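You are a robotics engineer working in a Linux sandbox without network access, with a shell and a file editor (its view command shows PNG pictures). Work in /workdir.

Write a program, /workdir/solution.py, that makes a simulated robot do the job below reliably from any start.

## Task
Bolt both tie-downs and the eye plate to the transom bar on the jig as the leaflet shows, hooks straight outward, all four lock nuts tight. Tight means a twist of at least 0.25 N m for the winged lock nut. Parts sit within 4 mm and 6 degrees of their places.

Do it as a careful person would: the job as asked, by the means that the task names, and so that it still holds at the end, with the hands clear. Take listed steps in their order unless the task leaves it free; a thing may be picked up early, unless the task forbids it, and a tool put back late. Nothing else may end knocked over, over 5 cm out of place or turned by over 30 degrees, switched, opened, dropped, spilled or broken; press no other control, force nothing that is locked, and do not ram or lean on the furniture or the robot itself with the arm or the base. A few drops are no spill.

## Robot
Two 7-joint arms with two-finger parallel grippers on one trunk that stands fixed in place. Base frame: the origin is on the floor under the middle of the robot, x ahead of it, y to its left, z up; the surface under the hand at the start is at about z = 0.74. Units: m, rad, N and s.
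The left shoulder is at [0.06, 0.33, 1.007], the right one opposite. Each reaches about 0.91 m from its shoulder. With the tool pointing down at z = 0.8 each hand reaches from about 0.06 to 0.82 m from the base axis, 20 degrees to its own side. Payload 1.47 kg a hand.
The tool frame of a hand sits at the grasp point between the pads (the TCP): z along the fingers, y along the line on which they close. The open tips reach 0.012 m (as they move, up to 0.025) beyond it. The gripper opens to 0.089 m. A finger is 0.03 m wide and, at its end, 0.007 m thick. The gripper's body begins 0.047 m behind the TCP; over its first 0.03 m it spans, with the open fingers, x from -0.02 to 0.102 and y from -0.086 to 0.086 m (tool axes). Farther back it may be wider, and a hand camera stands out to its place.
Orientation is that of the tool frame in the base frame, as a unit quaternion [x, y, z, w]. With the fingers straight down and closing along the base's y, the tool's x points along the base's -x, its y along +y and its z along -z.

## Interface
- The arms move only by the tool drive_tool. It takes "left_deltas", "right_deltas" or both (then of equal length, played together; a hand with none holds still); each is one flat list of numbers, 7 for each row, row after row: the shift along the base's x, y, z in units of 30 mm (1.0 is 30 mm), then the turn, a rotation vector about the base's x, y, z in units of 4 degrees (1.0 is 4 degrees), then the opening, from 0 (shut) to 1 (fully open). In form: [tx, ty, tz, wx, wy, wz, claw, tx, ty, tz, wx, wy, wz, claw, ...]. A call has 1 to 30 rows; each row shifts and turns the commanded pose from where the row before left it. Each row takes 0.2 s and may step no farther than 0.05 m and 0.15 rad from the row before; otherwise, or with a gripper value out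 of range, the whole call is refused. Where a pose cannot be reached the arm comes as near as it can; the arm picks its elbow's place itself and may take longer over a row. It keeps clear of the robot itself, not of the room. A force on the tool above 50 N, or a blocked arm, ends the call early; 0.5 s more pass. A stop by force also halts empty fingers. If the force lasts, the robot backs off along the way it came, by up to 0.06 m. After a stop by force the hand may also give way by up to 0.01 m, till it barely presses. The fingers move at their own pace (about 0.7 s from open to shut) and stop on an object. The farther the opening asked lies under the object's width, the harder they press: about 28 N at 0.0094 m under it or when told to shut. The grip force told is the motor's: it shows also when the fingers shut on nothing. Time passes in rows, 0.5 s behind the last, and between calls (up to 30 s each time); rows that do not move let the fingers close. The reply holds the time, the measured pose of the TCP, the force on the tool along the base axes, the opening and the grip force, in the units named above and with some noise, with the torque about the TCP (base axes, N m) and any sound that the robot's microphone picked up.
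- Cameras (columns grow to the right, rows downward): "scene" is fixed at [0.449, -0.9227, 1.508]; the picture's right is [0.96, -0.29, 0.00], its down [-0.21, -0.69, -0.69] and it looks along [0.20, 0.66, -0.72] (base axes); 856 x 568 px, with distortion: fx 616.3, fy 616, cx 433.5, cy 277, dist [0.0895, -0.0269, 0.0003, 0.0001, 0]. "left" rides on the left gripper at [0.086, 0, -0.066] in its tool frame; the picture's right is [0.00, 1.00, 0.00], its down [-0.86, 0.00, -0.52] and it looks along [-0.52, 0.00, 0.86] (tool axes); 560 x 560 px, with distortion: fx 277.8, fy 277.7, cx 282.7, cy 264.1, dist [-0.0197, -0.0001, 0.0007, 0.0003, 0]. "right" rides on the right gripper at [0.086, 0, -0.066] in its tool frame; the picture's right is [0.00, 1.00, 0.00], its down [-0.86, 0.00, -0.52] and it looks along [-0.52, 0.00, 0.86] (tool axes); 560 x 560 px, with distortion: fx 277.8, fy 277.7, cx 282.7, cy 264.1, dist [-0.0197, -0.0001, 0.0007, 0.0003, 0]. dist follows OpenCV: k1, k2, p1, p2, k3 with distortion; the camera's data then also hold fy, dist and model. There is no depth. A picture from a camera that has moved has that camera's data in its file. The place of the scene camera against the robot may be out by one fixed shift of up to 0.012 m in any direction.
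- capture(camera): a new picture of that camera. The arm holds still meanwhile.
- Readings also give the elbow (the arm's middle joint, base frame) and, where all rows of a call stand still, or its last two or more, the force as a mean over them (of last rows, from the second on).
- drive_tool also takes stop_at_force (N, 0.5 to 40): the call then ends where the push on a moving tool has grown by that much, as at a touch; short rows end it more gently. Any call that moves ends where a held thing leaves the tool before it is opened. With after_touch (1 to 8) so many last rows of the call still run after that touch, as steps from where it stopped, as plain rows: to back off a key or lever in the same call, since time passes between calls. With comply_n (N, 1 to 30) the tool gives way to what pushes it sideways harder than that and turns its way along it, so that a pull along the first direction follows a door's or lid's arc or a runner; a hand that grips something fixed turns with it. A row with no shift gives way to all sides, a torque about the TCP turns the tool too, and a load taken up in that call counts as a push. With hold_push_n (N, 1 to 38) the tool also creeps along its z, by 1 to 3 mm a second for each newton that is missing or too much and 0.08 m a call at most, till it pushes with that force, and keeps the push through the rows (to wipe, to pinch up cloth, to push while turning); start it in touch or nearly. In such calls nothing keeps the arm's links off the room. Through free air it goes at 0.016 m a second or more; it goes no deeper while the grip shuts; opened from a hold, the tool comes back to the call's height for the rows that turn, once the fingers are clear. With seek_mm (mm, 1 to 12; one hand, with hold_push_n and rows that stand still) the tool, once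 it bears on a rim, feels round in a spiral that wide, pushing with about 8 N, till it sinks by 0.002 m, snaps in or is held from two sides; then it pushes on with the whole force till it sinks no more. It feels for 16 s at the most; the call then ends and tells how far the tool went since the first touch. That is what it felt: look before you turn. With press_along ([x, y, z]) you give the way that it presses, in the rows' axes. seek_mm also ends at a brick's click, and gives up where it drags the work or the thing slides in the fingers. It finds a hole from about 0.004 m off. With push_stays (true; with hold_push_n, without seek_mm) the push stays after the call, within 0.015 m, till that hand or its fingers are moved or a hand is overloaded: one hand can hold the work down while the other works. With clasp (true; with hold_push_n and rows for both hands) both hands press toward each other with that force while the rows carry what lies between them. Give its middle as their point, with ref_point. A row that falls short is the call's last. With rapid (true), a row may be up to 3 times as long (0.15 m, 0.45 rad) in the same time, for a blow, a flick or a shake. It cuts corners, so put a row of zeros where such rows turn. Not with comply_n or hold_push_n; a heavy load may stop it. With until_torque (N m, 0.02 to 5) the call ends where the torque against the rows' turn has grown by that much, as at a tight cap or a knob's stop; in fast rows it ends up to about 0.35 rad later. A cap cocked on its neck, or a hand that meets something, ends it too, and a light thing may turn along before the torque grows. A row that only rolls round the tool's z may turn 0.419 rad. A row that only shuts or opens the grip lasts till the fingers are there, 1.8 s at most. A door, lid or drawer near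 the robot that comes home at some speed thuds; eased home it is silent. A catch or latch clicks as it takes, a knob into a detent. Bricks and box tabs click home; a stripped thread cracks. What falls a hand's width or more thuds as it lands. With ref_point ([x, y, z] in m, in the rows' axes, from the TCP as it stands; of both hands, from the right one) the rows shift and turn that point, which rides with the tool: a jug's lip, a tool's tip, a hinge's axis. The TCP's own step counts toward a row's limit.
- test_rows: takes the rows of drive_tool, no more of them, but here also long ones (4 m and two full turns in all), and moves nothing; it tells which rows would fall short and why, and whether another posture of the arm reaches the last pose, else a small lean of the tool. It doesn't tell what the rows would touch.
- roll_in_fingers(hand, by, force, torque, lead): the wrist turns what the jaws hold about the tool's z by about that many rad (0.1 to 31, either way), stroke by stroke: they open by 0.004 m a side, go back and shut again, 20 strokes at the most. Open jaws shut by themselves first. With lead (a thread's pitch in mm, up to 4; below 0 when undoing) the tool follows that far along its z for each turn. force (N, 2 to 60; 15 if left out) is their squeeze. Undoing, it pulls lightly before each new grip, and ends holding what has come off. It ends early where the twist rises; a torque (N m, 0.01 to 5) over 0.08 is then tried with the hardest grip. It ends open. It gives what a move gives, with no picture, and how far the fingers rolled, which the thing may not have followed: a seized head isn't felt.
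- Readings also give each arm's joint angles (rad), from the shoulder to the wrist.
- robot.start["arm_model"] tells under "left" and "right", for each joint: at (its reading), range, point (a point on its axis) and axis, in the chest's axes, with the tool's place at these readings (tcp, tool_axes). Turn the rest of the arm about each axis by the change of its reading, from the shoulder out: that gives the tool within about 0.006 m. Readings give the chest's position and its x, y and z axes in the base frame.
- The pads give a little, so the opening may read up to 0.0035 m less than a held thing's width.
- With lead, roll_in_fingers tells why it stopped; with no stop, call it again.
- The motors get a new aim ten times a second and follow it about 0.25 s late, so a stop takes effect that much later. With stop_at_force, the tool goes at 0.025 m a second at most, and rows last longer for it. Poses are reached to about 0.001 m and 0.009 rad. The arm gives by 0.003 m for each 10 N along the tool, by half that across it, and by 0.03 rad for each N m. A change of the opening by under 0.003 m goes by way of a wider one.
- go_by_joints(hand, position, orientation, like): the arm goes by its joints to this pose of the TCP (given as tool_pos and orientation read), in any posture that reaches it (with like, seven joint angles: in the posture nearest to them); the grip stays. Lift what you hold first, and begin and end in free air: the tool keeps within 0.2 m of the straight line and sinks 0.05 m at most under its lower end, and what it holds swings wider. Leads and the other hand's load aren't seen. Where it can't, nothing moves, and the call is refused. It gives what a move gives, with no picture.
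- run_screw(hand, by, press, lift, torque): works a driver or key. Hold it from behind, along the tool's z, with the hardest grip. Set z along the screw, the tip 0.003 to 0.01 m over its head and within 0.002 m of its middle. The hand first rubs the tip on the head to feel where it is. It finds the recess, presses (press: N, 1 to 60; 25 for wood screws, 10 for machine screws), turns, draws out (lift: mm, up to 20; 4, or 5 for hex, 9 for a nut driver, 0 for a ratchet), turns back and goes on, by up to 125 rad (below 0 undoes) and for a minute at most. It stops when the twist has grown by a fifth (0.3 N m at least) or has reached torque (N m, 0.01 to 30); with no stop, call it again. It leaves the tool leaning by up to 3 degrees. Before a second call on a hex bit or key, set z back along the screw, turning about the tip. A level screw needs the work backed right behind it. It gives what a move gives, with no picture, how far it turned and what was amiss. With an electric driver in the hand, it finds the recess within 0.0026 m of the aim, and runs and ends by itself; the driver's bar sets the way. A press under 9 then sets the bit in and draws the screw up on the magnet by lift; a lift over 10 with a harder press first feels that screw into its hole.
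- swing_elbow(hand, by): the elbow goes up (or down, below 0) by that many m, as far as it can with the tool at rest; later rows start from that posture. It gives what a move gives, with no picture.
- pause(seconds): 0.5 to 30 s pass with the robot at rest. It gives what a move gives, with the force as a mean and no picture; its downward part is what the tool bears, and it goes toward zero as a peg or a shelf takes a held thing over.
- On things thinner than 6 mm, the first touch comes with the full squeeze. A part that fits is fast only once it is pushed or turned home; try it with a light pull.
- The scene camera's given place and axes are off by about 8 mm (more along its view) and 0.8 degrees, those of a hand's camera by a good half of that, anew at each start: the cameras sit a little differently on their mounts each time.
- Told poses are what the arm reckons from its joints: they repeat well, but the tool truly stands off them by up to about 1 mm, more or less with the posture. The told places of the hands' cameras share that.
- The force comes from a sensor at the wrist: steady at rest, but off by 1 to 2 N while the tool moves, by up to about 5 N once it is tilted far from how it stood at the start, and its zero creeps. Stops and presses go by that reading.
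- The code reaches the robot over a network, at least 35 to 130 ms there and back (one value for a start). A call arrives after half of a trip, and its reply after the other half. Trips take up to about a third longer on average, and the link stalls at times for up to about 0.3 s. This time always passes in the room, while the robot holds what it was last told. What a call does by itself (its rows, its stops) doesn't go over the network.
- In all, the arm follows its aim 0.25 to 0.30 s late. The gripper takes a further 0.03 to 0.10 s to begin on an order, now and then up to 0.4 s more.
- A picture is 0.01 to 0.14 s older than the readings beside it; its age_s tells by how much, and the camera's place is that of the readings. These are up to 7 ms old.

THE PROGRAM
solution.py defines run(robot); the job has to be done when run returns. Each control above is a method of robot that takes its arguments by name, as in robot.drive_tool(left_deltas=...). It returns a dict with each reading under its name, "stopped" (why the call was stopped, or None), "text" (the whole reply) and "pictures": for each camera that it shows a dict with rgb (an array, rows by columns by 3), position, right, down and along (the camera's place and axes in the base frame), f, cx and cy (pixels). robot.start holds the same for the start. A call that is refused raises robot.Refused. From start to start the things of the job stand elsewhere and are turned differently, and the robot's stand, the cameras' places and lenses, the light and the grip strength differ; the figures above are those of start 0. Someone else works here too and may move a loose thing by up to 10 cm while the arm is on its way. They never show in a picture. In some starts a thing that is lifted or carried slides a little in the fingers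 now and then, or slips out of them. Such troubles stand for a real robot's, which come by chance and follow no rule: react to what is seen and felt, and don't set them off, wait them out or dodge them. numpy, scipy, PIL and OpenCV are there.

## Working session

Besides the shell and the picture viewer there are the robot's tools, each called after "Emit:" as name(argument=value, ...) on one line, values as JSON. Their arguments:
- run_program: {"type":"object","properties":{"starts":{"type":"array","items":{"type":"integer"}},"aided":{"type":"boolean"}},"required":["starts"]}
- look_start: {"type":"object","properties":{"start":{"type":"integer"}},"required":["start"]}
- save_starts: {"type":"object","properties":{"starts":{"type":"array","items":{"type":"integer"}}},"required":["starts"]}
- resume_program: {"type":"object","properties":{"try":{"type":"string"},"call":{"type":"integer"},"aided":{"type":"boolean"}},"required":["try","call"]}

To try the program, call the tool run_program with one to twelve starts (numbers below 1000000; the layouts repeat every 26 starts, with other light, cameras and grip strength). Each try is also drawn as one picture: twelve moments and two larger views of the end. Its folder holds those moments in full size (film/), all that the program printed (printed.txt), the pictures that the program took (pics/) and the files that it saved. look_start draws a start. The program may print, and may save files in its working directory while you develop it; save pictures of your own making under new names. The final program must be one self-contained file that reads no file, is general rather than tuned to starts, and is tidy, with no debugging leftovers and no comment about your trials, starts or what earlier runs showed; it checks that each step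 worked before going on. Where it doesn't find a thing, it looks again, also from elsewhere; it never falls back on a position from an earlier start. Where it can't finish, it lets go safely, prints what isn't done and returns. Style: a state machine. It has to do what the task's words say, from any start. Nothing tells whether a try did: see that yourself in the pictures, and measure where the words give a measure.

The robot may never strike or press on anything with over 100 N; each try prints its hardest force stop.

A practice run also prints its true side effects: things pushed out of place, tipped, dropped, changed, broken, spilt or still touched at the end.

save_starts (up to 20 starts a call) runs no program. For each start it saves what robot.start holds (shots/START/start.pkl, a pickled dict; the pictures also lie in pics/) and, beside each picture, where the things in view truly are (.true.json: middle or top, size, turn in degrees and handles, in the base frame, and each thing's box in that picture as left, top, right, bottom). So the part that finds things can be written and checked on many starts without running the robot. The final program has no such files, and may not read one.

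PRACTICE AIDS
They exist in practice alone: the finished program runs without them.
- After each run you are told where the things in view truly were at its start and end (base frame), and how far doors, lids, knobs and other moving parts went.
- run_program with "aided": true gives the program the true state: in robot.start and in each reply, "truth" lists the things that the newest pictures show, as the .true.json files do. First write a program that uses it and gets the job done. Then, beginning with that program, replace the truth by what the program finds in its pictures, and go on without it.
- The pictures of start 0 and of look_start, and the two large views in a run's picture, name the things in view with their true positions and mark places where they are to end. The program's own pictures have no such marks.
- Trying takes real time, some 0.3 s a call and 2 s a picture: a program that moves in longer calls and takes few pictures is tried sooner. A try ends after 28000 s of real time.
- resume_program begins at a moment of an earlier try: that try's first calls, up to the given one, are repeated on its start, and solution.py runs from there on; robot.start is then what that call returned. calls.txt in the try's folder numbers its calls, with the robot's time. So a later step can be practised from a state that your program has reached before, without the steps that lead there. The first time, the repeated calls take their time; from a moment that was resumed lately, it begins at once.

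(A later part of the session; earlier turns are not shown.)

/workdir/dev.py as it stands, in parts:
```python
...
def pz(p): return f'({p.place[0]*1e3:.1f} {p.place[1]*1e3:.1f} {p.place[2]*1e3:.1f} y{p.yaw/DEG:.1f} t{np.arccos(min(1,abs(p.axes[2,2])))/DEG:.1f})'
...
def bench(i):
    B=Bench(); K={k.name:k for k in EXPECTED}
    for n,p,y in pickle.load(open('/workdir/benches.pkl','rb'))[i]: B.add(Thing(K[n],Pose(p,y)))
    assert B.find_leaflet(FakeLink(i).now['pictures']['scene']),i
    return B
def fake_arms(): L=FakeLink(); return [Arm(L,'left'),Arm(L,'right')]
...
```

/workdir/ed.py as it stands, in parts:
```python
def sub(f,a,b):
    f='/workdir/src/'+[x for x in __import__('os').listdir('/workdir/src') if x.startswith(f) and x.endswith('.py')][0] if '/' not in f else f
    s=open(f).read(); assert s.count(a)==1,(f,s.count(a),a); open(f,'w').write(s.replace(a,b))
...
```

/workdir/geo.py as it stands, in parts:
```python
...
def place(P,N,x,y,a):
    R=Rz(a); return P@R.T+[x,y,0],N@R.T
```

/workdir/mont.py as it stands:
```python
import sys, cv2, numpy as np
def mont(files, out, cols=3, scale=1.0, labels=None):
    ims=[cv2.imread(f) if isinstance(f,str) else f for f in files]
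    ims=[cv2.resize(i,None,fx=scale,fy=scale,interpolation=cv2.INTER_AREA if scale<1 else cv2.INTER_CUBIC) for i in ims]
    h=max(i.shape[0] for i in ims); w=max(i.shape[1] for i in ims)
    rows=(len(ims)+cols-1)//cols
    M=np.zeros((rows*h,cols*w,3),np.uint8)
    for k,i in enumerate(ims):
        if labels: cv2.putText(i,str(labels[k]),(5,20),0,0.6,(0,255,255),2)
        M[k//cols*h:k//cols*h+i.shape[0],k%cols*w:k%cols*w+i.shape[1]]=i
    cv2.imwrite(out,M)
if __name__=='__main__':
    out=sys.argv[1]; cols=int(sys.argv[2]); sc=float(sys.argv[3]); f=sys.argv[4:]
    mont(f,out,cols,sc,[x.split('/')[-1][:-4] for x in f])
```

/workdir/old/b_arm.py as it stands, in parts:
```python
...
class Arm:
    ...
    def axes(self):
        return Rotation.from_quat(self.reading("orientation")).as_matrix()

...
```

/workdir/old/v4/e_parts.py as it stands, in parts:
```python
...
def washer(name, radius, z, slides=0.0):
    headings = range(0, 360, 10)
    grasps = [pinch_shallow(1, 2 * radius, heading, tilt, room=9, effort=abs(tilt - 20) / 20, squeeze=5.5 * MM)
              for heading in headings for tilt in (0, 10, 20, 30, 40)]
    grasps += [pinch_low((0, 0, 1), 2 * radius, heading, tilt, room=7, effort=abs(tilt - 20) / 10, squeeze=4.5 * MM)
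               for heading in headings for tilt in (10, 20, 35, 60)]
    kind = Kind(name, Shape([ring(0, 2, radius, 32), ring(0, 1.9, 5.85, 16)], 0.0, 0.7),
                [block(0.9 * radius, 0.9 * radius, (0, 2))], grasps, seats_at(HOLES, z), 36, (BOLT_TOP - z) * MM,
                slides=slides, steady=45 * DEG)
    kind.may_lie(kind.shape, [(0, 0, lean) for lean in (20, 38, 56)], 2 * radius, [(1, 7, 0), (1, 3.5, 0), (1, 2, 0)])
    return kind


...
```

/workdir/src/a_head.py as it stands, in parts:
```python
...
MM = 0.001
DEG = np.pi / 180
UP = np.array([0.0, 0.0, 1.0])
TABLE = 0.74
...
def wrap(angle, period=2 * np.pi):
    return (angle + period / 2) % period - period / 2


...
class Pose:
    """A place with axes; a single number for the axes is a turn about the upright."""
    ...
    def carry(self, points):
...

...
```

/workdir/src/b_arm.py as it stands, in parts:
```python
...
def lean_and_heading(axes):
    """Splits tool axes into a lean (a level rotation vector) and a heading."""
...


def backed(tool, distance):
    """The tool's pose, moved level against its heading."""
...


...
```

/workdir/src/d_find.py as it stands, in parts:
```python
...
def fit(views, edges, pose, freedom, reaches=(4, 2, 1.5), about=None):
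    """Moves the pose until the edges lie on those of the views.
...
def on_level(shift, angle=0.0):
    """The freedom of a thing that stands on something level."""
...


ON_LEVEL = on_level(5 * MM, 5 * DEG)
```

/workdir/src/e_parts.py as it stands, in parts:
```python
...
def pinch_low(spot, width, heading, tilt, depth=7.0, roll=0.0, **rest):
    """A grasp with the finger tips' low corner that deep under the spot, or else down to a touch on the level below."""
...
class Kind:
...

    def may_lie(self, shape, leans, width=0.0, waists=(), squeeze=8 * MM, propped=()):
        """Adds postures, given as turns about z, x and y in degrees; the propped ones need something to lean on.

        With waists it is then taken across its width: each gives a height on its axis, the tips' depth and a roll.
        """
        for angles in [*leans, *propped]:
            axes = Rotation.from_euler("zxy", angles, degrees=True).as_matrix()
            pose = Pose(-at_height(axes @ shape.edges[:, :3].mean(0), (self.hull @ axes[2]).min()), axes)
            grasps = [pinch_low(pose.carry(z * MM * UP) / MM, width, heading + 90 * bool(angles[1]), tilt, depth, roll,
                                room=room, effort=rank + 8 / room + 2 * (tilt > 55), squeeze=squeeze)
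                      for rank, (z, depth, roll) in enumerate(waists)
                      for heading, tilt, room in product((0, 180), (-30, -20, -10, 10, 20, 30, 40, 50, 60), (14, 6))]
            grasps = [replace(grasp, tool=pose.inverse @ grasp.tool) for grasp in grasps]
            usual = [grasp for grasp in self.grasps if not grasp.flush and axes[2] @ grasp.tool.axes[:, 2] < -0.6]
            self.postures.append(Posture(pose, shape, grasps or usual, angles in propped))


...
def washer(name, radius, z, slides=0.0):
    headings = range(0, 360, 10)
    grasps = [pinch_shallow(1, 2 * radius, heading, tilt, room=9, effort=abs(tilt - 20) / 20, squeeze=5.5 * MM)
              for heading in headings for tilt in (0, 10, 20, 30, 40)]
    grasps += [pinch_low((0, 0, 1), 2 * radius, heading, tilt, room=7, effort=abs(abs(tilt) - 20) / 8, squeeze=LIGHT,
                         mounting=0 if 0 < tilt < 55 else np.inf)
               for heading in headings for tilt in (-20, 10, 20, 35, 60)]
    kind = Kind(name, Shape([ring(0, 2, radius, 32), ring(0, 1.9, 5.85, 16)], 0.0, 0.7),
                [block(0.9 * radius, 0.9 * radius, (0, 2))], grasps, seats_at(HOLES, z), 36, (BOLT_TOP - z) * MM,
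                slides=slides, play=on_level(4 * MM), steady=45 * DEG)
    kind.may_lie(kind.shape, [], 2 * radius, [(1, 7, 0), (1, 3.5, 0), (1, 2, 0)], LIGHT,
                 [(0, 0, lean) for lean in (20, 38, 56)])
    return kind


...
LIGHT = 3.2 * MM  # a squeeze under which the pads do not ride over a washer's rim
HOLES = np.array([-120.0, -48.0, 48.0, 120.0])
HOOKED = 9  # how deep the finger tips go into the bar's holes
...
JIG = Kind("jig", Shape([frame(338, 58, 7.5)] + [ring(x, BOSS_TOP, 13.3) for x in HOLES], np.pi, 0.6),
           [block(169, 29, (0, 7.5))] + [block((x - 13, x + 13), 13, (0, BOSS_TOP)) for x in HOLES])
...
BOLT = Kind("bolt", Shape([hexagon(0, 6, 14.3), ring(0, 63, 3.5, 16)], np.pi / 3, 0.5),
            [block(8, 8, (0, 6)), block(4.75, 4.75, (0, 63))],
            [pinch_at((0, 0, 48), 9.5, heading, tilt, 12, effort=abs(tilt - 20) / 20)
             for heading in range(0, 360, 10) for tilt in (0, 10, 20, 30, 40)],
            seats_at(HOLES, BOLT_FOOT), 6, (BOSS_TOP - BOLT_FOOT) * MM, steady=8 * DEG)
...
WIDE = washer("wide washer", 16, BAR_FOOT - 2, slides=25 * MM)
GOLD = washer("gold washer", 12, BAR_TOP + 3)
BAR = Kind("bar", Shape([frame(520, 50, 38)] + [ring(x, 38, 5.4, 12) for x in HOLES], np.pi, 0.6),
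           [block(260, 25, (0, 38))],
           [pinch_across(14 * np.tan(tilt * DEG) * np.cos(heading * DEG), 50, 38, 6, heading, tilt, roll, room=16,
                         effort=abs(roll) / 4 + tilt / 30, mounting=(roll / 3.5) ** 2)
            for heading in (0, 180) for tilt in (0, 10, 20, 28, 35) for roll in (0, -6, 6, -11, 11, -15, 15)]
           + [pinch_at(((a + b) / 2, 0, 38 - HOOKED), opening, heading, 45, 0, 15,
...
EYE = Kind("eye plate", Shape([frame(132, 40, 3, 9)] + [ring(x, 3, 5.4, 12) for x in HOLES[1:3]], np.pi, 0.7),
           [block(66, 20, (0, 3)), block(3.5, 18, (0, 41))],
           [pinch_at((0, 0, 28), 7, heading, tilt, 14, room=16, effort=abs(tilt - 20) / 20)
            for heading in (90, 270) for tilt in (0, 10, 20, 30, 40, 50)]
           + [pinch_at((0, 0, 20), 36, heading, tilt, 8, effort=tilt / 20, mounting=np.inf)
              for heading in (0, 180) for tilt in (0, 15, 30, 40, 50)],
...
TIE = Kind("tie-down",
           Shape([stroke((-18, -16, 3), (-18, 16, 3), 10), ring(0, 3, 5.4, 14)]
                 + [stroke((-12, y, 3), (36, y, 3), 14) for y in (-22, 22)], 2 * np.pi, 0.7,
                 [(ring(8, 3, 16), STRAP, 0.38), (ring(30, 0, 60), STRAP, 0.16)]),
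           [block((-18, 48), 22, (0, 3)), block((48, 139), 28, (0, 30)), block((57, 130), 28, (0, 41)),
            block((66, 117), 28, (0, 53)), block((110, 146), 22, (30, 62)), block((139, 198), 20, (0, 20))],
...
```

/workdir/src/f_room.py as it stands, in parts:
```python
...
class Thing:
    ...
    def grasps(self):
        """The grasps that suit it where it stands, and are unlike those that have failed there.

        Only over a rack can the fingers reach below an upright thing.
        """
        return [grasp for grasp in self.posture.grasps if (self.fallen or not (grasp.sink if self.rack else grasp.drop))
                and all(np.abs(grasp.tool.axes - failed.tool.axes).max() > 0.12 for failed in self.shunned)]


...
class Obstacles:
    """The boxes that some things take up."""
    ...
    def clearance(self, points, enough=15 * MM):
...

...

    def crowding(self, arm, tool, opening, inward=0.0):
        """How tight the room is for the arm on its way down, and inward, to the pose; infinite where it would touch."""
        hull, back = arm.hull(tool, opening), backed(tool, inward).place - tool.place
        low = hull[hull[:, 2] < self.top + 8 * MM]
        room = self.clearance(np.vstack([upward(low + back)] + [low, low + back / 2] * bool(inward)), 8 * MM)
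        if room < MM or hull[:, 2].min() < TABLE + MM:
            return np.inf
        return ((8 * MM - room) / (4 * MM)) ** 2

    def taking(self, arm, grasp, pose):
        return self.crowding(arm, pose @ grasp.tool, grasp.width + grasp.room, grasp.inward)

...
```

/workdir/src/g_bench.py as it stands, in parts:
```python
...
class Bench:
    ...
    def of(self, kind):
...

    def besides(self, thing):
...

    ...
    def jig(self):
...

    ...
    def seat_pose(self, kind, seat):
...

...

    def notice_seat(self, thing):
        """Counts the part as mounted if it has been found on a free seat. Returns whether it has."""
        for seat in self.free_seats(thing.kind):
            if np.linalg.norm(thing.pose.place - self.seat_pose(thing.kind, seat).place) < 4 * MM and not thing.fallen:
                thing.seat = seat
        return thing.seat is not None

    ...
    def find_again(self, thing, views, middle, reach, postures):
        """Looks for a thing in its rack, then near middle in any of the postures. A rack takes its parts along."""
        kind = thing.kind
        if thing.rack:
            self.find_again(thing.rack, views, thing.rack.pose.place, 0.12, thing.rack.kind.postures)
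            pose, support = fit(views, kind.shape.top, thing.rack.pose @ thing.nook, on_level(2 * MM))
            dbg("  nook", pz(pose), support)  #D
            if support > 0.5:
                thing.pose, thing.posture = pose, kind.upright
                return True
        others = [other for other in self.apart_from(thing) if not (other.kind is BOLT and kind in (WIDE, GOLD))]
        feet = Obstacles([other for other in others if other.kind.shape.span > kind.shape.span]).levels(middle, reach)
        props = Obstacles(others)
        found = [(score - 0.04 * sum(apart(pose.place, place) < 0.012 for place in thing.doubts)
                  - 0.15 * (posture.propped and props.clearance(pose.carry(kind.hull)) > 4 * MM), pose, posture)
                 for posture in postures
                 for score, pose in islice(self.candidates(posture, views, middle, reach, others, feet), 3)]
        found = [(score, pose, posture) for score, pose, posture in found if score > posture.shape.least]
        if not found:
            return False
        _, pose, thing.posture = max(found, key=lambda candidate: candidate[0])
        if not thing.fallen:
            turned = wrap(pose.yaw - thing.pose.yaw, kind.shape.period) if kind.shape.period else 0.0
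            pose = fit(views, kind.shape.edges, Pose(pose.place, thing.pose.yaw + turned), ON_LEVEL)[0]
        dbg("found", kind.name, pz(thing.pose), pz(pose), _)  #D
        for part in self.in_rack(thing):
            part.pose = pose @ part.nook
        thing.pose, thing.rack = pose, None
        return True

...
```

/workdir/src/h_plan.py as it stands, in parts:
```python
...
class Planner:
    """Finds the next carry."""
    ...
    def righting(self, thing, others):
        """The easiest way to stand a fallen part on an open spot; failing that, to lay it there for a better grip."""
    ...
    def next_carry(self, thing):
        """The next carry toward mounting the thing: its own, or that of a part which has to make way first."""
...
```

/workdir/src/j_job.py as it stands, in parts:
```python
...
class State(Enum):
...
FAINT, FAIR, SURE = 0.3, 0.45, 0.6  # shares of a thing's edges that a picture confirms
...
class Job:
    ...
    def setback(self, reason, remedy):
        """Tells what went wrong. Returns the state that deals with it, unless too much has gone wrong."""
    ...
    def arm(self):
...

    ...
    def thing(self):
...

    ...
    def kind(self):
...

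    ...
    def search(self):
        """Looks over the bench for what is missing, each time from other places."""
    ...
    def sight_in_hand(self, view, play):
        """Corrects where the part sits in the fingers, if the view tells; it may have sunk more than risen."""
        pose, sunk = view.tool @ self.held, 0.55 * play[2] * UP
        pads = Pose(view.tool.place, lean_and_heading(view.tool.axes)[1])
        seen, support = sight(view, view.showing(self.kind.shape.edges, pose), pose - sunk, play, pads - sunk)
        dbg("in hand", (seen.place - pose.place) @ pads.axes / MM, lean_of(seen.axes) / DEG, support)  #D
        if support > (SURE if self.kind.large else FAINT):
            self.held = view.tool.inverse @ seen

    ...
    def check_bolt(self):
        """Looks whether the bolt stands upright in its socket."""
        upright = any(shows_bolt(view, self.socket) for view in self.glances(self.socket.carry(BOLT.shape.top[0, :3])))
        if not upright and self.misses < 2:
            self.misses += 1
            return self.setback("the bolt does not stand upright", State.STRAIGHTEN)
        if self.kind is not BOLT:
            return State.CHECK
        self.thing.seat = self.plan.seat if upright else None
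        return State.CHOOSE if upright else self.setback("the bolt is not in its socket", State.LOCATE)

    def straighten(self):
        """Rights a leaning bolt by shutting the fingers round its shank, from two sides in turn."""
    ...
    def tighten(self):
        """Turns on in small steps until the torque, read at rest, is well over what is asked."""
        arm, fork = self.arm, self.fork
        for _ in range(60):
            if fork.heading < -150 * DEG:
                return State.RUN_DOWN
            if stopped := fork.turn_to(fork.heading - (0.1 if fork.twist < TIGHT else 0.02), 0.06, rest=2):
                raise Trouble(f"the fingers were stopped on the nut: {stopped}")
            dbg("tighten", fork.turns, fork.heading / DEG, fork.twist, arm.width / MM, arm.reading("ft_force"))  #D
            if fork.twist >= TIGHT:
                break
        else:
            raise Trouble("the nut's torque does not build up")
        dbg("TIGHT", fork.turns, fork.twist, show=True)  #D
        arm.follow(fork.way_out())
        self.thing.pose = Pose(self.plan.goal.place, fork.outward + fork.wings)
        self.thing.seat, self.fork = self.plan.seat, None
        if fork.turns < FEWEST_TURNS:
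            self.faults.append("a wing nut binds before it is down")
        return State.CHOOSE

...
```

```bash
cd /workdir; sed -n 1,199p src/b_arm.py; cat dev.py | head -120; cat ed.py; ls runs | tail -14
```

```text
# ---------------------------------------------------------------- the arms

FINGERS_DOWN = np.diag([1.0, -1.0, -1.0])
FULL_OPENING = 0.0888
CAMERA_PLACE = np.array([0.086, 0.0, -0.066])
CAMERA_AXIS = np.array([-0.518, 0.0, 0.855])
CAMERA_DOWN = 31 * DEG
WRIST_BEHIND, WRIST_ASIDE = 0.247, 0.076
UPPER_ARM, FOREARM, FOREARM_KINK = 0.298, 0.351, 12.7 * DEG
UNDERSIDE = 0.048 * np.array([-UP] + [0.75 * unit(angle * DEG) - 0.66 * UP for angle in range(0, 360, 60)])


def attitude(heading, tilt=0.0, roll=0.0):
    """Tool axes with the camera's side toward heading; the fingers lean that way by tilt, and left by roll."""
    return yawed(heading) @ turn([roll, 0, 0]) @ turn([0, -tilt, 0]) @ FINGERS_DOWN


def lean_and_heading(axes):
    """Splits tool axes into a lean (a level rotation vector) and a heading."""
    normal = np.array([axes[1, 2], -axes[0, 2], 0.0])
    lean = normal / np.sinc(np.arccos(np.clip(-axes[2, 2], -1, 1)) / np.pi)
    return lean, bearing((turn(-lean) @ axes)[:, 0])


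def backed(tool, distance):
    """The tool's pose, moved level against its heading."""
    return tool - distance * unit(lean_and_heading(tool.axes)[1])


def tip_reach(opening):
    """How far the finger tips stand beyond the TCP: the fingers swing on links."""
    return np.sqrt(0.055 ** 2 - (opening / 2 - 0.009) ** 2) - 0.030


@cache
def hand_hull(opening):
    """Points on the fingers, their links, the gripper's body and the camera, in the tool's frame."""
    gap, tip = opening / 2, tip_reach(opening)
    knuckle = 0.059 + 0.66 * gap
    outline = [(gap, tip - 0.038), (gap, tip), (gap + 0.007, tip), (gap + 0.026, tip - 0.048), (knuckle, tip - 0.072),
               (knuckle, tip - 0.086)]
    profile = np.vstack([np.linspace(a, b, 1 + int(apart(a, b) / 0.006)) for a, b in zip(outline, outline[1:])])
    fingers = [(x, side * y, z) for x in np.linspace(-0.015, 0.015, 5) for side in (-1, 1) for y, z in profile]
    bodies = [block(28, 55, (-100, -47)), block(38, 52, (-150, -100)), block((28, 110), 18, (-85, -45)),
              block((-62, -28), 18, (-124, -82))]
    return np.vstack([fingers] + [fill(*bounds, 9.4 * MM) for bounds in bodies])


class Link:
    """The robot and its newest readings."""

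    def __init__(self, robot):
        self.robot = robot
        self.now = robot.start

    def call(self, control, **arguments):
        try:
            reply = getattr(self.robot, control)(**arguments)
        except self.robot.Refused as refusal:
            raise Trouble(f"{control} was refused: {refusal}") from refusal
        if "time_s" in reply:
            self.now = reply
        return reply


class Arm:
    """One arm: its reach, its commanded pose, its moves and its camera."""

    def __init__(self, link, side):
        self.link, self.side = link, side
        self.sign = 1 if side == "left" else -1
        self.shoulder = np.array(link.now["arm_model"][side]["point"][0]) + link.now["chest position"]
        self.camera = self.pose.inverse @ told_pose(link.now["pictures"][side])
        self.home = Pose(self.shoulder + [0.36, 0.14 * self.sign, 0.01], attitude(0.3 * self.sign, 0.2))
        self.mount = np.zeros(6)
        self.opening = FULL_OPENING
        self.aim = self.pose

    def reading(self, name):
        return np.array(self.link.now[f"{self.side}_{name}"], float)

    @property
    def pose(self):
        return Pose(self.reading("tool_pos"), Rotation.from_quat(self.reading("orientation")).as_matrix())

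    @property
    def width(self):
        return float(self.reading("grip_width"))

    @property
    def holds(self):
        """Whether something keeps the fingers from closing as far as they were told."""
        return self.width > self.opening + 1.1 * MM

    @property
    def twist(self):
        """The torque against a clockwise turn about the tool's axis."""
        return -self.reading("wrist_torque") @ self.pose.axes[:, 2]

    @property
    def askew(self):
        """Whether the elbow has wandered far to one side, or the wrist has rolled over."""
        joints = self.reading("joint angles")
        return abs(joints[2]) > 1.0 or abs(joints[4]) > 1.4 or joints[5] < 0

    def hull(self, pose, opening=None):
        """Points on the hand at this pose, and on the underside of the wrist and the forearm."""
        along, inward = pose.axes[:, 2], self.shoulder - pose.place
        aside = inward - along * (along @ inward)
        wrist = pose.place - WRIST_BEHIND * along + WRIST_ASIDE * aside / np.linalg.norm(aside)
        spine = np.vstack([np.linspace(pose.place - 0.18 * along, wrist, 4),
                           np.linspace(wrist, 0.6 * wrist + 0.4 * self.shoulder, 8)])
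        return np.vstack([pose.carry(hand_hull(round(opening or max(self.opening, self.width), 3))),
                          (spine[:, None] + UNDERSIDE).reshape(-1, 3)])

    def outward(self, point):
        return bearing(point - self.shoulder)

    def spin(self, pose):
        """How far the wrist's last joint stands from its middle at this pose."""
        return wrap(lean_and_heading(pose.axes)[1] - self.outward(pose.place))

    def spare(self, pose):
        """How much farther the arm could stretch at this pose."""
        offset = pose.place - WRIST_BEHIND * pose.axes[:, 2] - self.shoulder
        along = offset @ pose.axes[:, 2]
        return 0.644 - np.hypot(along, np.sqrt(np.abs((offset ** 2).sum(-1) - along ** 2)) - WRIST_ASIDE)

    def bend(self, pose):
        """How far the wrist is bent down at this pose; where it comes straight, it is apt to roll over."""
        along = pose.axes[:, 2]
        offset = pose.place - WRIST_BEHIND * along - self.shoulder
        level = np.hypot(offset[..., 0], offset[..., 1])
        pitch = np.arctan2(offset[..., :2] @ along[:2] / level, -along[2])
        out, up = level - WRIST_ASIDE * np.cos(pitch), offset[..., 2] - WRIST_ASIDE * np.sin(pitch)
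        span = np.hypot(out, up)
        sag = np.arccos(np.clip((span ** 2 + FOREARM ** 2 - UPPER_ARM ** 2) / (2 * span * FOREARM), -1, 1))
        return np.arctan2(out, -up) - sag - FOREARM_KINK - pitch

    def within_reach(self, pose, spare=0.0):
        """The pose, drawn toward the shoulder as far as the arm's length asks."""
        for _ in range(3):
            pose = pose + unit(self.outward(pose.place)) * min(0.0, self.spare(pose) - spare)
        return pose

    def go_by_joints(self, pose):
        """Goes to the pose in the posture with the elbow above the line to the hand."""
        like = [-self.sign * self.outward(pose.place), 0.3, 0.0, 1.8, 0.0, 0.8, self.sign * self.spin(pose)]
        self.link.call("go_by_joints", hand=self.side, position=pose.place.tolist(),
                       orientation=Rotation.from_matrix(pose.axes).as_quat().tolist(), like=[float(v) for v in like])
        self.aim = self.pose

    def line(self, start, end, step, swing=0.13):
        """Poses along a straight line; the wrist turns the way that keeps it off its end stop."""
        first, last = (np.append(lean_and_heading(pose.axes)[0], self.outward(pose.place) + self.spin(pose))
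                       for pose in (start, end))
        change = last - first
        angle = np.linalg.norm(change[:3]) + abs(change[3])
        count = int(max(1, np.ceil(np.linalg.norm(end.place - start.place) / step), np.ceil(angle / swing)))
        poses = []
        for share in np.arange(1, count + 1) / count:
            blend = first + share * change
            pose = Pose(start.place + share * (end.place - start.place), turn(blend[:3]) @ attitude(blend[3]))
            poses.append(self.within_reach(pose))
        return poses

    def follow(self, poses, **options):
        """Drives through the poses, one row each. Returns why the arm stopped early, or None."""
        for first in range(0, len(poses), 30):
            rows, aim = [], self.aim
            for pose in poses[first:first + 30]:
                rows += [*(pose.place - aim.place) / 0.03, *rotvec(pose.axes @ aim.axes.T) / (4 * DEG),
                         self.opening / FULL_OPENING]
                aim = pose
            options[f"{self.side}_deltas"] = [float(v) for v in rows]
            stopped = self.link.call("drive_tool", **options)["stopped"]
            self.aim = self.pose if stopped else aim
            if stopped and "left the tool" in stopped:
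                raise Slip("the part has slipped out of the fingers")
            if stopped:
                return stopped
        return None

    def move(self, *stations, step=0.04, rest=0, **options):
        """Goes through the stations in straight lines, then stands still for some rows."""
        poses = [self.aim]
        for station in stations:
            poses += self.line(poses[-1], station, step)
        return self.follow(poses[1:] + poses[-1:] * rest, **options)

    def grip(self, opening):
        self.opening = float(np.clip(opening, 0.0, FULL_OPENING))
        self.follow([self.aim])

    def picture(self):
        reply = self.link.call("capture", camera=self.side)
        return View(reply["pictures"][self.side], self.mount, self.camera, self.width)


import glob, pickle, json, sys, time, os
def dbg(*a,**k): pass
TAG=['']
for f in sorted(glob.glob('/workdir/src/[a-z]_*.py')): exec(compile(open(f).read(),f,'exec'))
from mont import mont
np.set_printoptions(precision=4,suppress=True,linewidth=170)
def load(run):
    if isinstance(run,int): run=glob.glob(f'/workdir/runs/{run:03d}_*')[0]
    elif not run.startswith('/') and not run.startswith('runs'): run=sorted(glob.glob('/workdir/runs/'+run+'*'))[0]
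    V=[]
    for p in pickle.load(open(run+'/pics.pkl','rb')):
        v=View.__new__(View); v.__dict__.update(p); v.rgb=cv2.imdecode(p['rgb'],1); v.told=Pose(p['told_place'],p['told_axes']); v.tool=Pose(p['tool'],p['tool_axes']); v.remount(p['mount']); v.n=len(V); V.append(v)
    return V
def bgr(v): return v.rgb[...,::-1].copy()
def truth(i):
    T={}
    for c in ['scene','left','right']:
        for t in json.load(open(f'/workdir/shots/{i%26}/pics/000_{c}.true.json'))['things']: T[(t['name'],tuple(t['centre']))]=t
    return list(T.values())
def survey(i,tags=('survey',)):
    M=pickle.load(open('/workdir/mounts.pkl','rb'))[i]
    V=[v for v in load(glob.glob(f'/workdir/runs/00[789]_start{i}')[0]) if v.tag in tags]
    for v in V: v.remount(M[v.side])
    return V
def ortho(v,c,yaw,L,W,res,z):
    u,w=np.meshgrid((np.arange(int(L/res))-int(L/res)/2)*res,(np.arange(int(W/res))-int(W/res)/2)*res)
    P=at_height(c,z)+u[...,None]*unit(yaw)-w[...,None]*unit(yaw+np.pi/2)
    return cv2.remap(bgr(v),v.project(P).astype(np.float32),None,cv2.INTER_CUBIC)
def grid(im,res,step=0.01):
    h,w=im.shape[:2]; im=im.copy()
    for k in range(-30,31):
        x=int(round(w/2+k*step/res)); y=int(round(h/2+k*step/res)); l=12 if k%5==0 else 5
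        cv2.line(im,(x,0),(x,l),(0,0,255),1); cv2.line(im,(0,y),(l,y),(0,0,255),1)
    return im
def pz(p): return f'({p.place[0]*1e3:.1f} {p.place[1]*1e3:.1f} {p.place[2]*1e3:.1f} y{p.yaw/DEG:.1f} t{np.arccos(min(1,abs(p.axes[2,2])))/DEG:.1f})'
def crop(v,c,half=60,scale=4,marks=()):
    u=v.project(np.asarray(c,float)); x0,y0=np.round(u).astype(int)-half
    im=cv2.resize(cv2.getRectSubPix(bgr(v),(2*half+1,2*half+1),(float(x0+half),float(y0+half))),None,fx=scale,fy=scale,interpolation=cv2.INTER_CUBIC)
    for P,col in zip(marks,[(0,0,255),(0,255,0),(255,255,0),(255,0,255)]):
        for q in v.project(P): cv2.circle(im,tuple(np.round(((q-[x0,y0])+0.5)*scale-0.5).astype(int)),1,col,-1)
    return im
class FakeLink:
    def __init__(s,i=0): s.now=pickle.load(open(f'/workdir/shots/{i}/start.pkl','rb'))
def bench(i):
    B=Bench(); K={k.name:k for k in EXPECTED}
    for n,p,y in pickle.load(open('/workdir/benches.pkl','rb'))[i]: B.add(Thing(K[n],Pose(p,y)))
    assert B.find_leaflet(FakeLink(i).now['pictures']['scene']),i
    return B
def fake_arms(): L=FakeLink(); return [Arm(L,'left'),Arm(L,'right')]
def tr(v,name,near):
    T=[t for t in (v.truth or []) if name in t['name']]
    return min(T,key=lambda t:np.linalg.norm(np.array(t['centre'])-near)) if T else None
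def chart(B,extra=(),label='',k=600):
    im=np.full((int(.62*k),int(1.5*k),3),255,np.uint8); px=lambda P:np.int32(np.c_[(0.7-P[:,1])*k,(1.04-P[:,0])*k]*16)
    for t,col in [(t,(0,0,0)) for t in B.things]+[(t,(0,0,255)) for t in extra]:
        for lo,hi in t.kind.blocks: cv2.polylines(im,[px(t.pose.carry([(lo[0],lo[1],0),(hi[0],lo[1],0),(hi[0],hi[1],0),(lo[0],hi[1],0)]))],True,col,1,cv2.LINE_AA,4)
    for s in(-1,1): cv2.circle(im,tuple(px(np.array([[.06,.33*s]]))[0]),int(.716*k*16),(0,180,0),1,cv2.LINE_AA,4)
    cv2.putText(im,label,(5,20),0,.7,(255,0,0),2); return im
def surveys():
    "(name, layout, overview views) of all runs that have a survey"
    for i in range(26): yield f'007_{i}',i,lambda i=i:survey(i)
    seen=set()
    for d in sorted(glob.glob('/workdir/runs/0[12][0-9]_start*'),reverse=True):
        n=int(d.split('start')[1])
        if n<26 or n in seen or int(d.split('/')[-1][:3])<16 or not os.path.exists(d+'/log.txt') or open(d+'/log.txt').read().count('] mount')<2: continue
        seen.add(n)
        def get(d=d):
            import re
            M=[np.array(re.sub(r'[\[\]]',' ',l.split('mount')[1]).split()[:6],float)*np.r_[[MM]*3,[DEG]*3] for l in open(d+'/log.txt') if '] mount' in l][:2]
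            V=[v for v in load(d)[:13] if v.place[2]>1.1]
            for v in V: v.remount(M[v.side=='right'])
            return V
        yield d.split('/')[-1],n%26,get
def drop_case(f):
    o=pickle.load(open(f,'rb')); K={k.name:k for k in EXPECTED}; V=[]
    for p in o['views']:
        v=View.__new__(View); v.__dict__.update(p); v.tool=Pose(*p['tool']); V.append(v)
    B=Bench(); B.things=[Thing(K[kk],Pose(p,x),seat=s) for kk,p,x,s in o['things']]
    return o,K[o['kind']],B,V
def sub(f,a,b):
    f='/workdir/src/'+[x for x in __import__('os').listdir('/workdir/src') if x.startswith(f) and x.endswith('.py')][0] if '/' not in f else f
    s=open(f).read(); assert s.count(a)==1,(f,s.count(a),a); open(f,'w').write(s.replace(a,b))
def between(f,a,z,b):
    "replace from a up to (not including) z"
    f='/workdir/src/'+[x for x in __import__('os').listdir('/workdir/src') if x.startswith(f) and x.endswith('.py')][0]
    s=open(f).read(); assert s.count(a)==1,(f,s.count(a),a); i=s.index(a); j=s.index(z,i+len(a)) if z else len(s); open(f,'w').write(s[:i]+b+s[j:])
029_start154
029_start155
030_start156
030_start159
030_start160
030_start161
030_start163
030_start169
030_start170
030_start171
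030_start175
030_start177
030_start178
030_start180
```

```bash
cd /workdir; grep -n -B3 -A32 "SETBACK" runs/030_start160/log.txt | cut -c1-200 | grep -v candidate | tail -70
```

```text
135-[213 415s]   stage 0.00 [-0.3   0.04  0.59] [ 0.23 -0.01  0.06]
136-[213 415s] above False [-0.3   0.04 59.59] 
137-[214 416s]   stopped: stopped in row 5 (left hand): the held thing left the tool; the commanded pose is now the measured one
138:[214 416s] SETBACK INSERT the part has slipped out of the fingers
139-[216 419s] recover False (683.9 82.3 813.2 y30.0 t0.2) 
140-[218 421s] check bolt [-1.08  0.04  0.  ] 0.65 
141-[220 423s] check wide washer [2.01 1.67 0.  ] 0.00 0.44 
142-[222 426s] check wide washer [-0.05 -2.24  0.  ] 0.00 0.35 
143-[224 432s] check wide washer [1.86 0.72 0.  ] 0.00 0.33 
144-[224 432s] UNCONFIRMED wide washer 0.44
145-[232 446s]   nook (586.1 430.7 759.0 y69.7 t0.0) 0.00
147-[232 446s] found wide washer (684.4 82.9 759.8 y30.0 t0.0) (724.9 131.7 744.9 y0.0 t20.0) 0.92
148:[232 446s] SETBACK CHECK the wide washer is not on its seat
149-[240 472s] resync [-2.45 -0.58 -0.74] [ 0.23 -0.02  0.16]
151-[242 473s] found wide washer (724.9 131.7 744.9 y0.0 t20.0) (725.0 131.9 744.9 y-21.2 t20.0) 0.94
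152-[242 473s] located wide washer (724.9 131.7 744.9 y0.0 t20.0) (725.0 131.9 744.9 y-21.2 t20.0) 1 
154-[256 503s] found bar (704.9 341.4 740.0 y-150.3 t0.0) (705.1 341.6 740.0 y-150.5 t0.0) 0.93
156-[256 503s] found rack of wide washers (577.4 407.2 740.0 y69.7 t0.0) (578.1 407.8 740.0 y69.8 t0.0) 0.75
158-[256 503s] found rack of gold washers (549.7 -53.1 740.0 y96.7 t0.0) (549.2 -52.9 740.0 y96.5 t0.0) 0.82
160-[256 503s] found eye plate (577.2 -372.1 740.0 y24.3 t0.0) (577.3 -371.9 740.0 y24.3 t0.0) 0.90
162-[256 503s] found tie-down (792.7 -389.7 740.0 y11.7 t0.0) (792.8 -389.6 740.0 y11.6 t0.0) 0.96
164-[256 503s] found tie-down (828.4 539.0 740.0 y-138.7 t0.0) (828.2 538.8 740.0 y-138.7 t0.0) 0.89
166-[256 503s] found wing nut (620.4 -162.8 740.0 y21.7 t0.0) (620.0 -163.0 740.0 y21.7 t0.0) 0.74
168-[256 503s] found wing nut (610.5 2.6 740.0 y153.4 t0.0) (612.5 2.5 740.0 y154.6 t0.0) 0.74
170-[256 503s] found wing nut (509.7 -209.9 740.0 y32.4 t0.0) (510.4 -210.3 740.0 y32.7 t0.0) 0.66
172-[256 503s] found wing nut (745.7 -298.7 740.0 y0.0 t0.0) (743.9 -298.5 740.0 y-0.7 t0.0) 0.82
173:[256 503s] SETBACK CHOOSE no way is left to mount the wide washer
```

```bash
cd /workdir; sed -n 112,138p runs/030_start160/log.txt | cut -c1-170; grep -n "ON_LEVEL\b" src/*.py | head; grep -n -A4 "^def on_level" src/*.py; for d in runs/030_*; do echo $d $(grep -c MISS $d/log.txt); done; python3 - <<'E'
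import glob,re
rows=[]
for d in sorted(glob.glob('/workdir/runs/030_*')):
    L=open(d+'/log.txt').read().split('\n'); kind=None; cur=None
    for l in L:
        m=re.search(r'----- (\D+) (\d|None) ',l)
        if m: kind=m.group(1); cur=None
        if kind and 'washer' in kind:
            if 'in hand' in l:
                v=[float(x) for x in re.findall(r'-?\d+\.\d*',l.split('in hand')[1])]
                cur=[d[-3:],kind[:4],v[0],v[1],v[-1],'']; rows.append(cur)
            if cur and ('MISS' in l or 'SETBACK' in l): cur[-1]+='M' if 'MISS' in l else 'S'
for r in rows:
    if r[-1] or (r[2]**2+r[3]**2)**.5>2: print(r)
print(len(rows))
E
```

```text
[186 371s]   pinpoint [-0.65 -0.17  0.  ] [-0.11 -0.04  0.  ] 16 69
[186 371s] seat [-0.76 -0.2   0.  ] 0.88
[186 371s] in hand [ 1.83 -0.85  0.  ] 0.18 0.50
[188 374s]   stage 5.00 [-2.06  0.72  0.  ] [-0.07  0.04 -0.23]
[189 376s]   stage 2.50 [ 0.2   0.39 -0.2 ] [-0.15  0.16  0.22]
[190 377s]   stage 0.00 [ 0.44 -0.98 -0.2 ] [-0.07  0.04 -0.23]
[191 378s]   stage -0.20 [0.24 0.22 0.3 ] [-0.07  0.04 -0.23]
[191 378s] above False [ 0.24  0.22 59.1 ] 
[192 383s] touch [-0.56  0.52 21.5 ] 25.00 [0.4 0.  0.3]
[196 388s] check bolt [-1.28 -0.09  0.  ] 0.74 
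[198 390s] check wide washer [-0.32 -0.47  0.  ] 0.00 1.00 
[198 390s] ----- wide washer 2 left (1.2 -0.7 23.9 y-30.0 t20.0) 0.27 (685.3 83.0 759.8 y30.0 t0.0)
[200 396s] resync [-2.21 -2.28  1.63] [-0.11 -0.43  0.17]
[202 397s]   pinpoint [-0.16 -0.    0.  ] [-0.12 -0.04  0.  ] 38 94
[202 397s] hover (586.1 430.7 759.0 y69.7 t0.0) (585.8 430.6 759.0 y69.7 t0.0) 0.87 
[205 402s] down [ 0.25  0.32 -0.29]
[206 403s] grip 31.70 32.00 [ 0.6 -0.1  0.7] 12.0
[207 405s] lifted 31.70 
[209 409s]   pinpoint [-0.81 -0.03  0.  ] [-0.1  -0.08  0.  ] 16 70
[209 409s] seat [-0.91 -0.1   0.  ] 1.00
[209 409s] in hand [ 2.6  -0.65  0.  ] 0.22 0.51
[211 412s]   stage 5.00 [0.75 0.19 0.3 ] [-0.13 -0.13  0.11]
[212 414s]   stage 2.50 [0.75 0.39 0.1 ] [-0.13 -0.13  0.11]
[213 415s]   stage 0.00 [-0.3   0.04  0.59] [ 0.23 -0.01  0.06]
[213 415s] above False [-0.3   0.04 59.59] 
[214 416s]   stopped: stopped in row 5 (left hand): the held thing left the tool; the commanded pose is now the measured one
[214 416s] SETBACK INSERT the part has slipped out of the fingers
src/d_find.py:192:ON_LEVEL = on_level(5 * MM, 5 * DEG)
src/g_bench.py:103:                self.add(Thing(kind, fit(views, kind.shape.edges, pose, ON_LEVEL)[0]))
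src/g_bench.py:153:            pose = fit(views, kind.shape.edges, Pose(pose.place, thing.pose.yaw + turned), ON_LEVEL)[0]
src/d_find.py:187:def on_level(shift, angle=0.0):
src/d_find.py-188-    """The freedom of a thing that stands on something level."""
src/d_find.py-189-    return shift, shift, 0, 0, 0, angle
src/d_find.py-190-
src/d_find.py-191-
runs/030_start156 0
runs/030_start159 0
runs/030_start160 0
runs/030_start161 0
runs/030_start163 3
runs/030_start169 0
runs/030_start170 12
runs/030_start171 0
runs/030_start175 0
runs/030_start177 0
runs/030_start178 1
runs/030_start180 0
['160', 'wide', 1.83, -0.85, 0.5, '']
['160', 'wide', 2.6, -0.65, 0.51, 'SSS']
['161', 'wide', 2.15, -0.09, 0.55, '']
['163', 'gold', -1.56, 0.37, 0.67, 'M']
['163', 'gold', -0.04, -0.05, 0.64, 'MM']
['169', 'gold', -2.01, -0.17, 0.61, '']
['170', 'wide', -1.99, -0.62, 0.5, '']
['170', 'gold', -2.16, 0.55, 0.64, 'M']
['170', 'gold', -2.63, -0.18, 0.88, 'MMMMMM']
['170', 'gold', -1.92, 0.71, 0.72, 'M']
['170', 'gold', 0.26, 0.56, 0.56, 'M']
['170', 'gold', -0.46, -0.23, 0.64, 'MMM']
['178', 'gold', 0.29, 0.1, 0.6, 'M']
90
```

```bash
cd /workdir; export OMP_NUM_THREADS=1; python3 - <<'E'
from ed import *
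# 1 mounted parts at their seats
sub('g_','''    def notice_seat(self, thing):''','''    def mount(self, thing, seat):
        """Notes that the part stands on this seat."""
        thing.pose, thing.seat = Pose(self.seat_pose(thing.kind, seat).place, thing.pose.axes), seat

    def notice_seat(self, thing):''')
sub('g_','''                thing.seat = seat
''','''                self.mount(thing, seat)
''')
sub('j_','''        self.thing.seat = self.plan.seat if upright else None
        return State.CHOOSE if upright else self.setback("the bolt is not in its socket", State.LOCATE)
''','''        if not upright:
            self.thing.seat = None
            return self.setback("the bolt is not in its socket", State.LOCATE)
        self.bench.mount(self.thing, self.plan.seat)
        return State.CHOOSE
''')
sub('j_','''        self.thing.seat = self.plan.seat
        return State.CHOOSE

    def thread''','''        self.bench.mount(self.thing, self.plan.seat)
        return State.CHOOSE

    def thread''')
sub('j_','''        self.thing.pose = Pose(self.plan.goal.place, fork.outward + fork.wings)
        self.thing.seat, self.fork = self.plan.seat, None
''','''        self.thing.pose, self.fork = Pose(fork.foot, fork.outward + fork.wings), None
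        self.bench.mount(self.thing, self.plan.seat)
''')
# 2 no in-hand sighting of washers
sub('e_','''                slides=slides, play=on_level(4 * MM), steady=45 * DEG)''','''                slides=slides, steady=45 * DEG)''')
sub('j_','''        if support > (SURE if self.kind.large else FAINT):''','''        if support > SURE:''')
# 3 low grasps
sub('g_','''            turned = wrap(pose.yaw - thing.pose.yaw, kind.shape.period) if kind.shape.period else 0.0
            pose = fit(views, kind.shape.edges, Pose(pose.place, thing.pose.yaw + turned), ON_LEVEL)[0]
''','''            turned = wrap(pose.yaw - thing.pose.yaw, kind.shape.period) if kind.shape.period else 0.0
            freedom = ON_LEVEL if kind.shape.period else on_level(5 * MM)
            pose = fit(views, kind.shape.edges, Pose(pose.place, thing.pose.yaw + turned), freedom)[0]
''')
sub('f_','''        return [grasp for grasp in self.posture.grasps if (self.fallen or not (grasp.sink if self.rack else grasp.drop))
                and all(np.abs(grasp.tool.axes - failed.tool.axes).max() > 0.12 for failed in self.shunned)]''',
'''        unlike = 0.05 + 0.07 * len(self.shunned)
        return [grasp for grasp in self.posture.grasps if (self.fallen or not (grasp.sink if self.rack else grasp.drop))
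                and all(np.abs(grasp.tool.axes - failed.tool.axes).max() > unlike for failed in self.shunned)]''')
sub('f_','''    def crowding(self, arm, tool, opening, inward=0.0):
        """How tight the room is for the arm on its way down, and inward, to the pose; infinite where it would touch."""
        hull, back = arm.hull(tool, opening), backed(tool, inward).place - tool.place
''','''    def crowding(self, arm, tool, opening, inward=0.0, slack=0.0):
        """How tight the room is for the arm on its way down, and inward, to the pose; infinite where it would touch.

        All but the hand's lowest corner must have that much slack below it.
        """
        hull, back = arm.hull(tool, opening), backed(tool, inward).place - tool.place
        hull[:, 2] = np.maximum(hull[:, 2] - slack, hull[:, 2].min())
''')
sub('f_','''grasp.width + grasp.room, grasp.inward)''','''grasp.width + grasp.room, grasp.inward, 0.7 * grasp.sink)''')
# 4 skewed grasps of propped washers
sub('e_','''squeeze=8 * MM, propped=()):''','''squeeze=8 * MM, propped=(), skews=(0,)):''')
sub('e_','''            grasps = [pinch_low(pose.carry(z * MM * UP) / MM, width, heading + 90 * bool(angles[1]), tilt, depth, roll,
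                                room=room, effort=rank + 8 / room + 2 * (tilt > 55), squeeze=squeeze)
                      for rank, (z, depth, roll) in enumerate(waists)
                      for heading, tilt, room in product((0, 180), (-30, -20, -10, 10, 20, 30, 40, 50, 60), (14, 6))]
''','''            headings = np.array([0, 180]) + 90 * bool(angles[1])
            grasps = [pinch_low(pose.carry(z * MM * UP) / MM, width, heading + skew, tilt, depth, roll, room=room,
                                effort=rank + 8 / room + 2 * (tilt > 55) + abs(skew) / 15, squeeze=squeeze)
                      for rank, (z, depth, roll) in enumerate(waists)
                      for heading, skew, tilt, room in product(headings, skews, LOW_TILTS, (14, 6))]
''')
sub('e_','''[(0, 0, lean) for lean in (20, 38, 56)])''','''[(0, 0, lean) for lean in (20, 38, 56)], (0, -16, 16, -32, 32))''')
sub('e_','''HOLES = np.array''','''LOW_TILTS = (-30, -20, -10, 10, 20, 30, 40, 50, 60)
HOLES = np.array''')
E
cat > t16.py <<'E'
from dev import *
import sys
rng=np.random.default_rng(int(sys.argv[1]))
arms=fake_arms()
def stage(i,kind):
    B=bench(i)
    for k,b in enumerate(B.of(BOLT)): b.rack=None; b.pose=B.seat_pose(BOLT,k); b.seat=k
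    if kind is GOLD:
        for kk in (WIDE,BAR,EYE,TIE):
            for k,b in enumerate(B.of(kk)): b.rack=None; b.pose=B.seat_pose(kk,k); b.seat=k
    return B
def case(i,kind,pose,posture,label):
    B=stage(i,kind); w=B.of(kind)[0]; w.rack=None; w.pose=pose; w.posture=posture
    if Obstacles([o for o in B.besides(w) if o.kind is not JIG]).clearance(w.hull)<0: return None
    t=time.time(); P=Planner(arms,B); p=P.righting(w,B.besides(w)) if w.fallen else P.next_carry(w)
    if p.thing:
        tool=p.thing.pose@p.grasp.tool; l,h=lean_and_heading(tool.axes)
        print(i,kind.name,label,pz(pose),'->',p.thing.kind.name,p.arm.side,'cost %.1f head %.0f tilt %.0f'%(p.cost,h/DEG,np.arcsin(tool.axes[2,0])/DEG),p.seat,'%.1fs'%(time.time()-t),flush=True)
    else: print(i,kind.name,label,pz(pose),'-> NONE jig',pz(B.jig.pose),flush=True)
    return bool(p.thing)
if sys.argv[1]=='0':
    case(3,WIDE,Pose((.690,.014,TABLE)),WIDE.upright,'159')
    ps=WIDE.postures[1]
    for y in (0,-21): case(4,WIDE,Pose((.725,.1319,TABLE),y*DEG)@Pose((0,0,ps.pose.place[2]),ps.pose.axes),ps,'160')
ok=[]
for n in range(int(sys.argv[2])):
    i=int(rng.integers(26)); J=bench(i).jig.pose; y=rng.uniform(-.16,.16); s=rng.choice([-1,1]); mode=rng.choice(['flat','prop','top'])
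    kind=WIDE
    if mode=='flat': pose,ps=Pose(J.place+[s*(.045+rng.uniform(0,.006)),y,0]),WIDE.upright
    elif mode=='top':
        y=rng.choice([-.084,0,.084,-.152,.152])+rng.uniform(-.004,.004); pose,ps=Pose(J.place+[s*rng.uniform(0,.02),y,.0075]),WIDE.upright
    else:
        ps=WIDE.postures[1]; pose=Pose(J.place+[s*.037,y,0],(0 if s>0 else np.pi)+rng.normal()*12*DEG)@Pose((0,0,ps.pose.place[2]),ps.pose.axes)
    ok.append(case(i,kind,pose,ps,mode+('+' if s>0 else '-')))
print(ok.count(True),ok.count(False))
E
(timeout 100 python3 t16.py 0 14 > f1.out 2>&1 &) ; timeout 100 python3 t16.py 1 16 > f2.out 2>&1; sleep 3; cat f1.out f2.out
```

```text
3 wide washer 159 (690.0 14.0 740.0 y0.0 t0.0) -> wide washer right cost 5.2 head 0 tilt 35 0 0.1s
4 wide washer 160 (725.0 131.9 744.9 y0.0 t20.0) -> wide washer left cost 2.6 head 0 tilt 10 None 1.0s
4 wide washer 160 (725.0 131.9 744.9 y-21.0 t20.0) -> wide washer left cost 6.2 head -5 tilt 10 None 1.3s
22 wide washer flat+ (729.7 -139.0 740.0 y0.0 t0.0) -> wide washer right cost 1.4 head 0 tilt 10 0 0.1s
1 wide washer top+ (695.7 70.0 747.5 y0.0 t0.0) -> wide washer left cost 12.4 head -70 tilt 60 None 2.6s
15 wide washer top- (734.8 -263.5 747.5 y0.0 t0.0) -> wide washer right cost 3.1 head 80 tilt 20 0 0.1s
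0 wide washer flat+ (735.5 -41.5 740.0 y0.0 t0.0) -> wide washer right cost 2.6 head 0 tilt 20 0 0.1s
0 wide washer prop+ (722.3 -179.1 744.9 y-1.5 t20.0) -> wide washer right cost 5.3 head -2 tilt 10 None 0.9s
10 wide washer top- (678.3 -29.5 747.5 y0.0 t0.0) -> wide washer left cost 9.4 head -100 tilt 60 None 2.8s
16 wide washer top+ (700.3 35.5 747.5 y0.0 t0.0) -> wide washer left cost 3.0 head -70 tilt 20 0 0.1s
17 wide washer flat+ (734.5 -150.4 740.0 y0.0 t0.0) -> wide washer right cost 1.4 head 10 tilt 10 0 0.1s
21 wide washer prop+ (772.4 -76.0 744.9 y-1.6 t20.0) -> NONE jig (735.4 -15.3 740.0 y89.9 t0.0)
12 wide washer prop+ (720.5 173.0 744.9 y-15.1 t20.0) -> wide washer left cost 5.1 head 1 tilt 10 None 0.9s
8 wide washer flat- (635.8 10.2 740.0 y0.0 t0.0) -> wide washer right cost 4.1 head 160 tilt 10 0 0.2s
12 wide washer flat+ (734.2 178.3 740.0 y0.0 t0.0) -> wide washer left cost 0.7 head 20 tilt 20 0 0.1s
3 wide washer prop+ (771.2 -175.6 744.9 y-6.4 t20.0) -> wide washer right cost 7.2 head -6 tilt 10 None 0.9s
0 wide washer flat+ (735.1 -102.8 740.0 y0.0 t0.0) -> wide washer right cost 1.3 head -10 tilt 20 0 0.1s
3 wide washer top- (730.1 -200.1 747.5 y0.0 t0.0) -> wide washer right cost 4.6 head 90 tilt 10 0 0.1s
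7 wide washer top+ (690.9 -148.7 747.5 y0.0 t0.0) -> wide washer right cost 4.7 head 100 tilt 10 0 0.2s
18 wide washer top- (671.8 16.5 747.5 y0.0 t0.0) -> NONE jig (684.3 -64.4 740.0 y90.2 t0.0)
13 wide washer prop- (697.7 23.7 744.9 y-172.2 t20.0) -> wide washer right cost 4.9 head 8 tilt 30 None 3.0s
11 wide washer top- (672.4 16.1 747.5 y0.0 t0.0) -> NONE jig (685.2 -64.4 740.0 y90.0 t0.0)
20 wide washer top+ (694.8 37.8 747.5 y0.0 t0.0) -> wide washer right cost 2.9 head 80 tilt 20 0 0.1s
17 wide washer flat+ (735.0 -33.9 740.0 y0.0 t0.0) -> wide washer right cost 2.7 head 0 tilt 20 0 0.1s
3 wide washer top+ (738.0 39.1 747.5 y0.0 t0.0) -> wide washer left cost 5.7 head -80 tilt 35 None 1.1s
4 wide washer top- (675.4 -113.2 747.5 y0.0 t0.0) -> wide washer right cost 2.9 head 70 tilt 20 0 0.2s
22 wide washer flat+ (733.5 -137.6 740.0 y0.0 t0.0) -> wide washer right cost 1.4 head 10 tilt 10 0 0.1s
6 wide washer top+ (697.9 -67.0 747.5 y0.0 t0.0) -> wide washer right cost 2.8 head 70 tilt 20 0 0.1s
12 2
```

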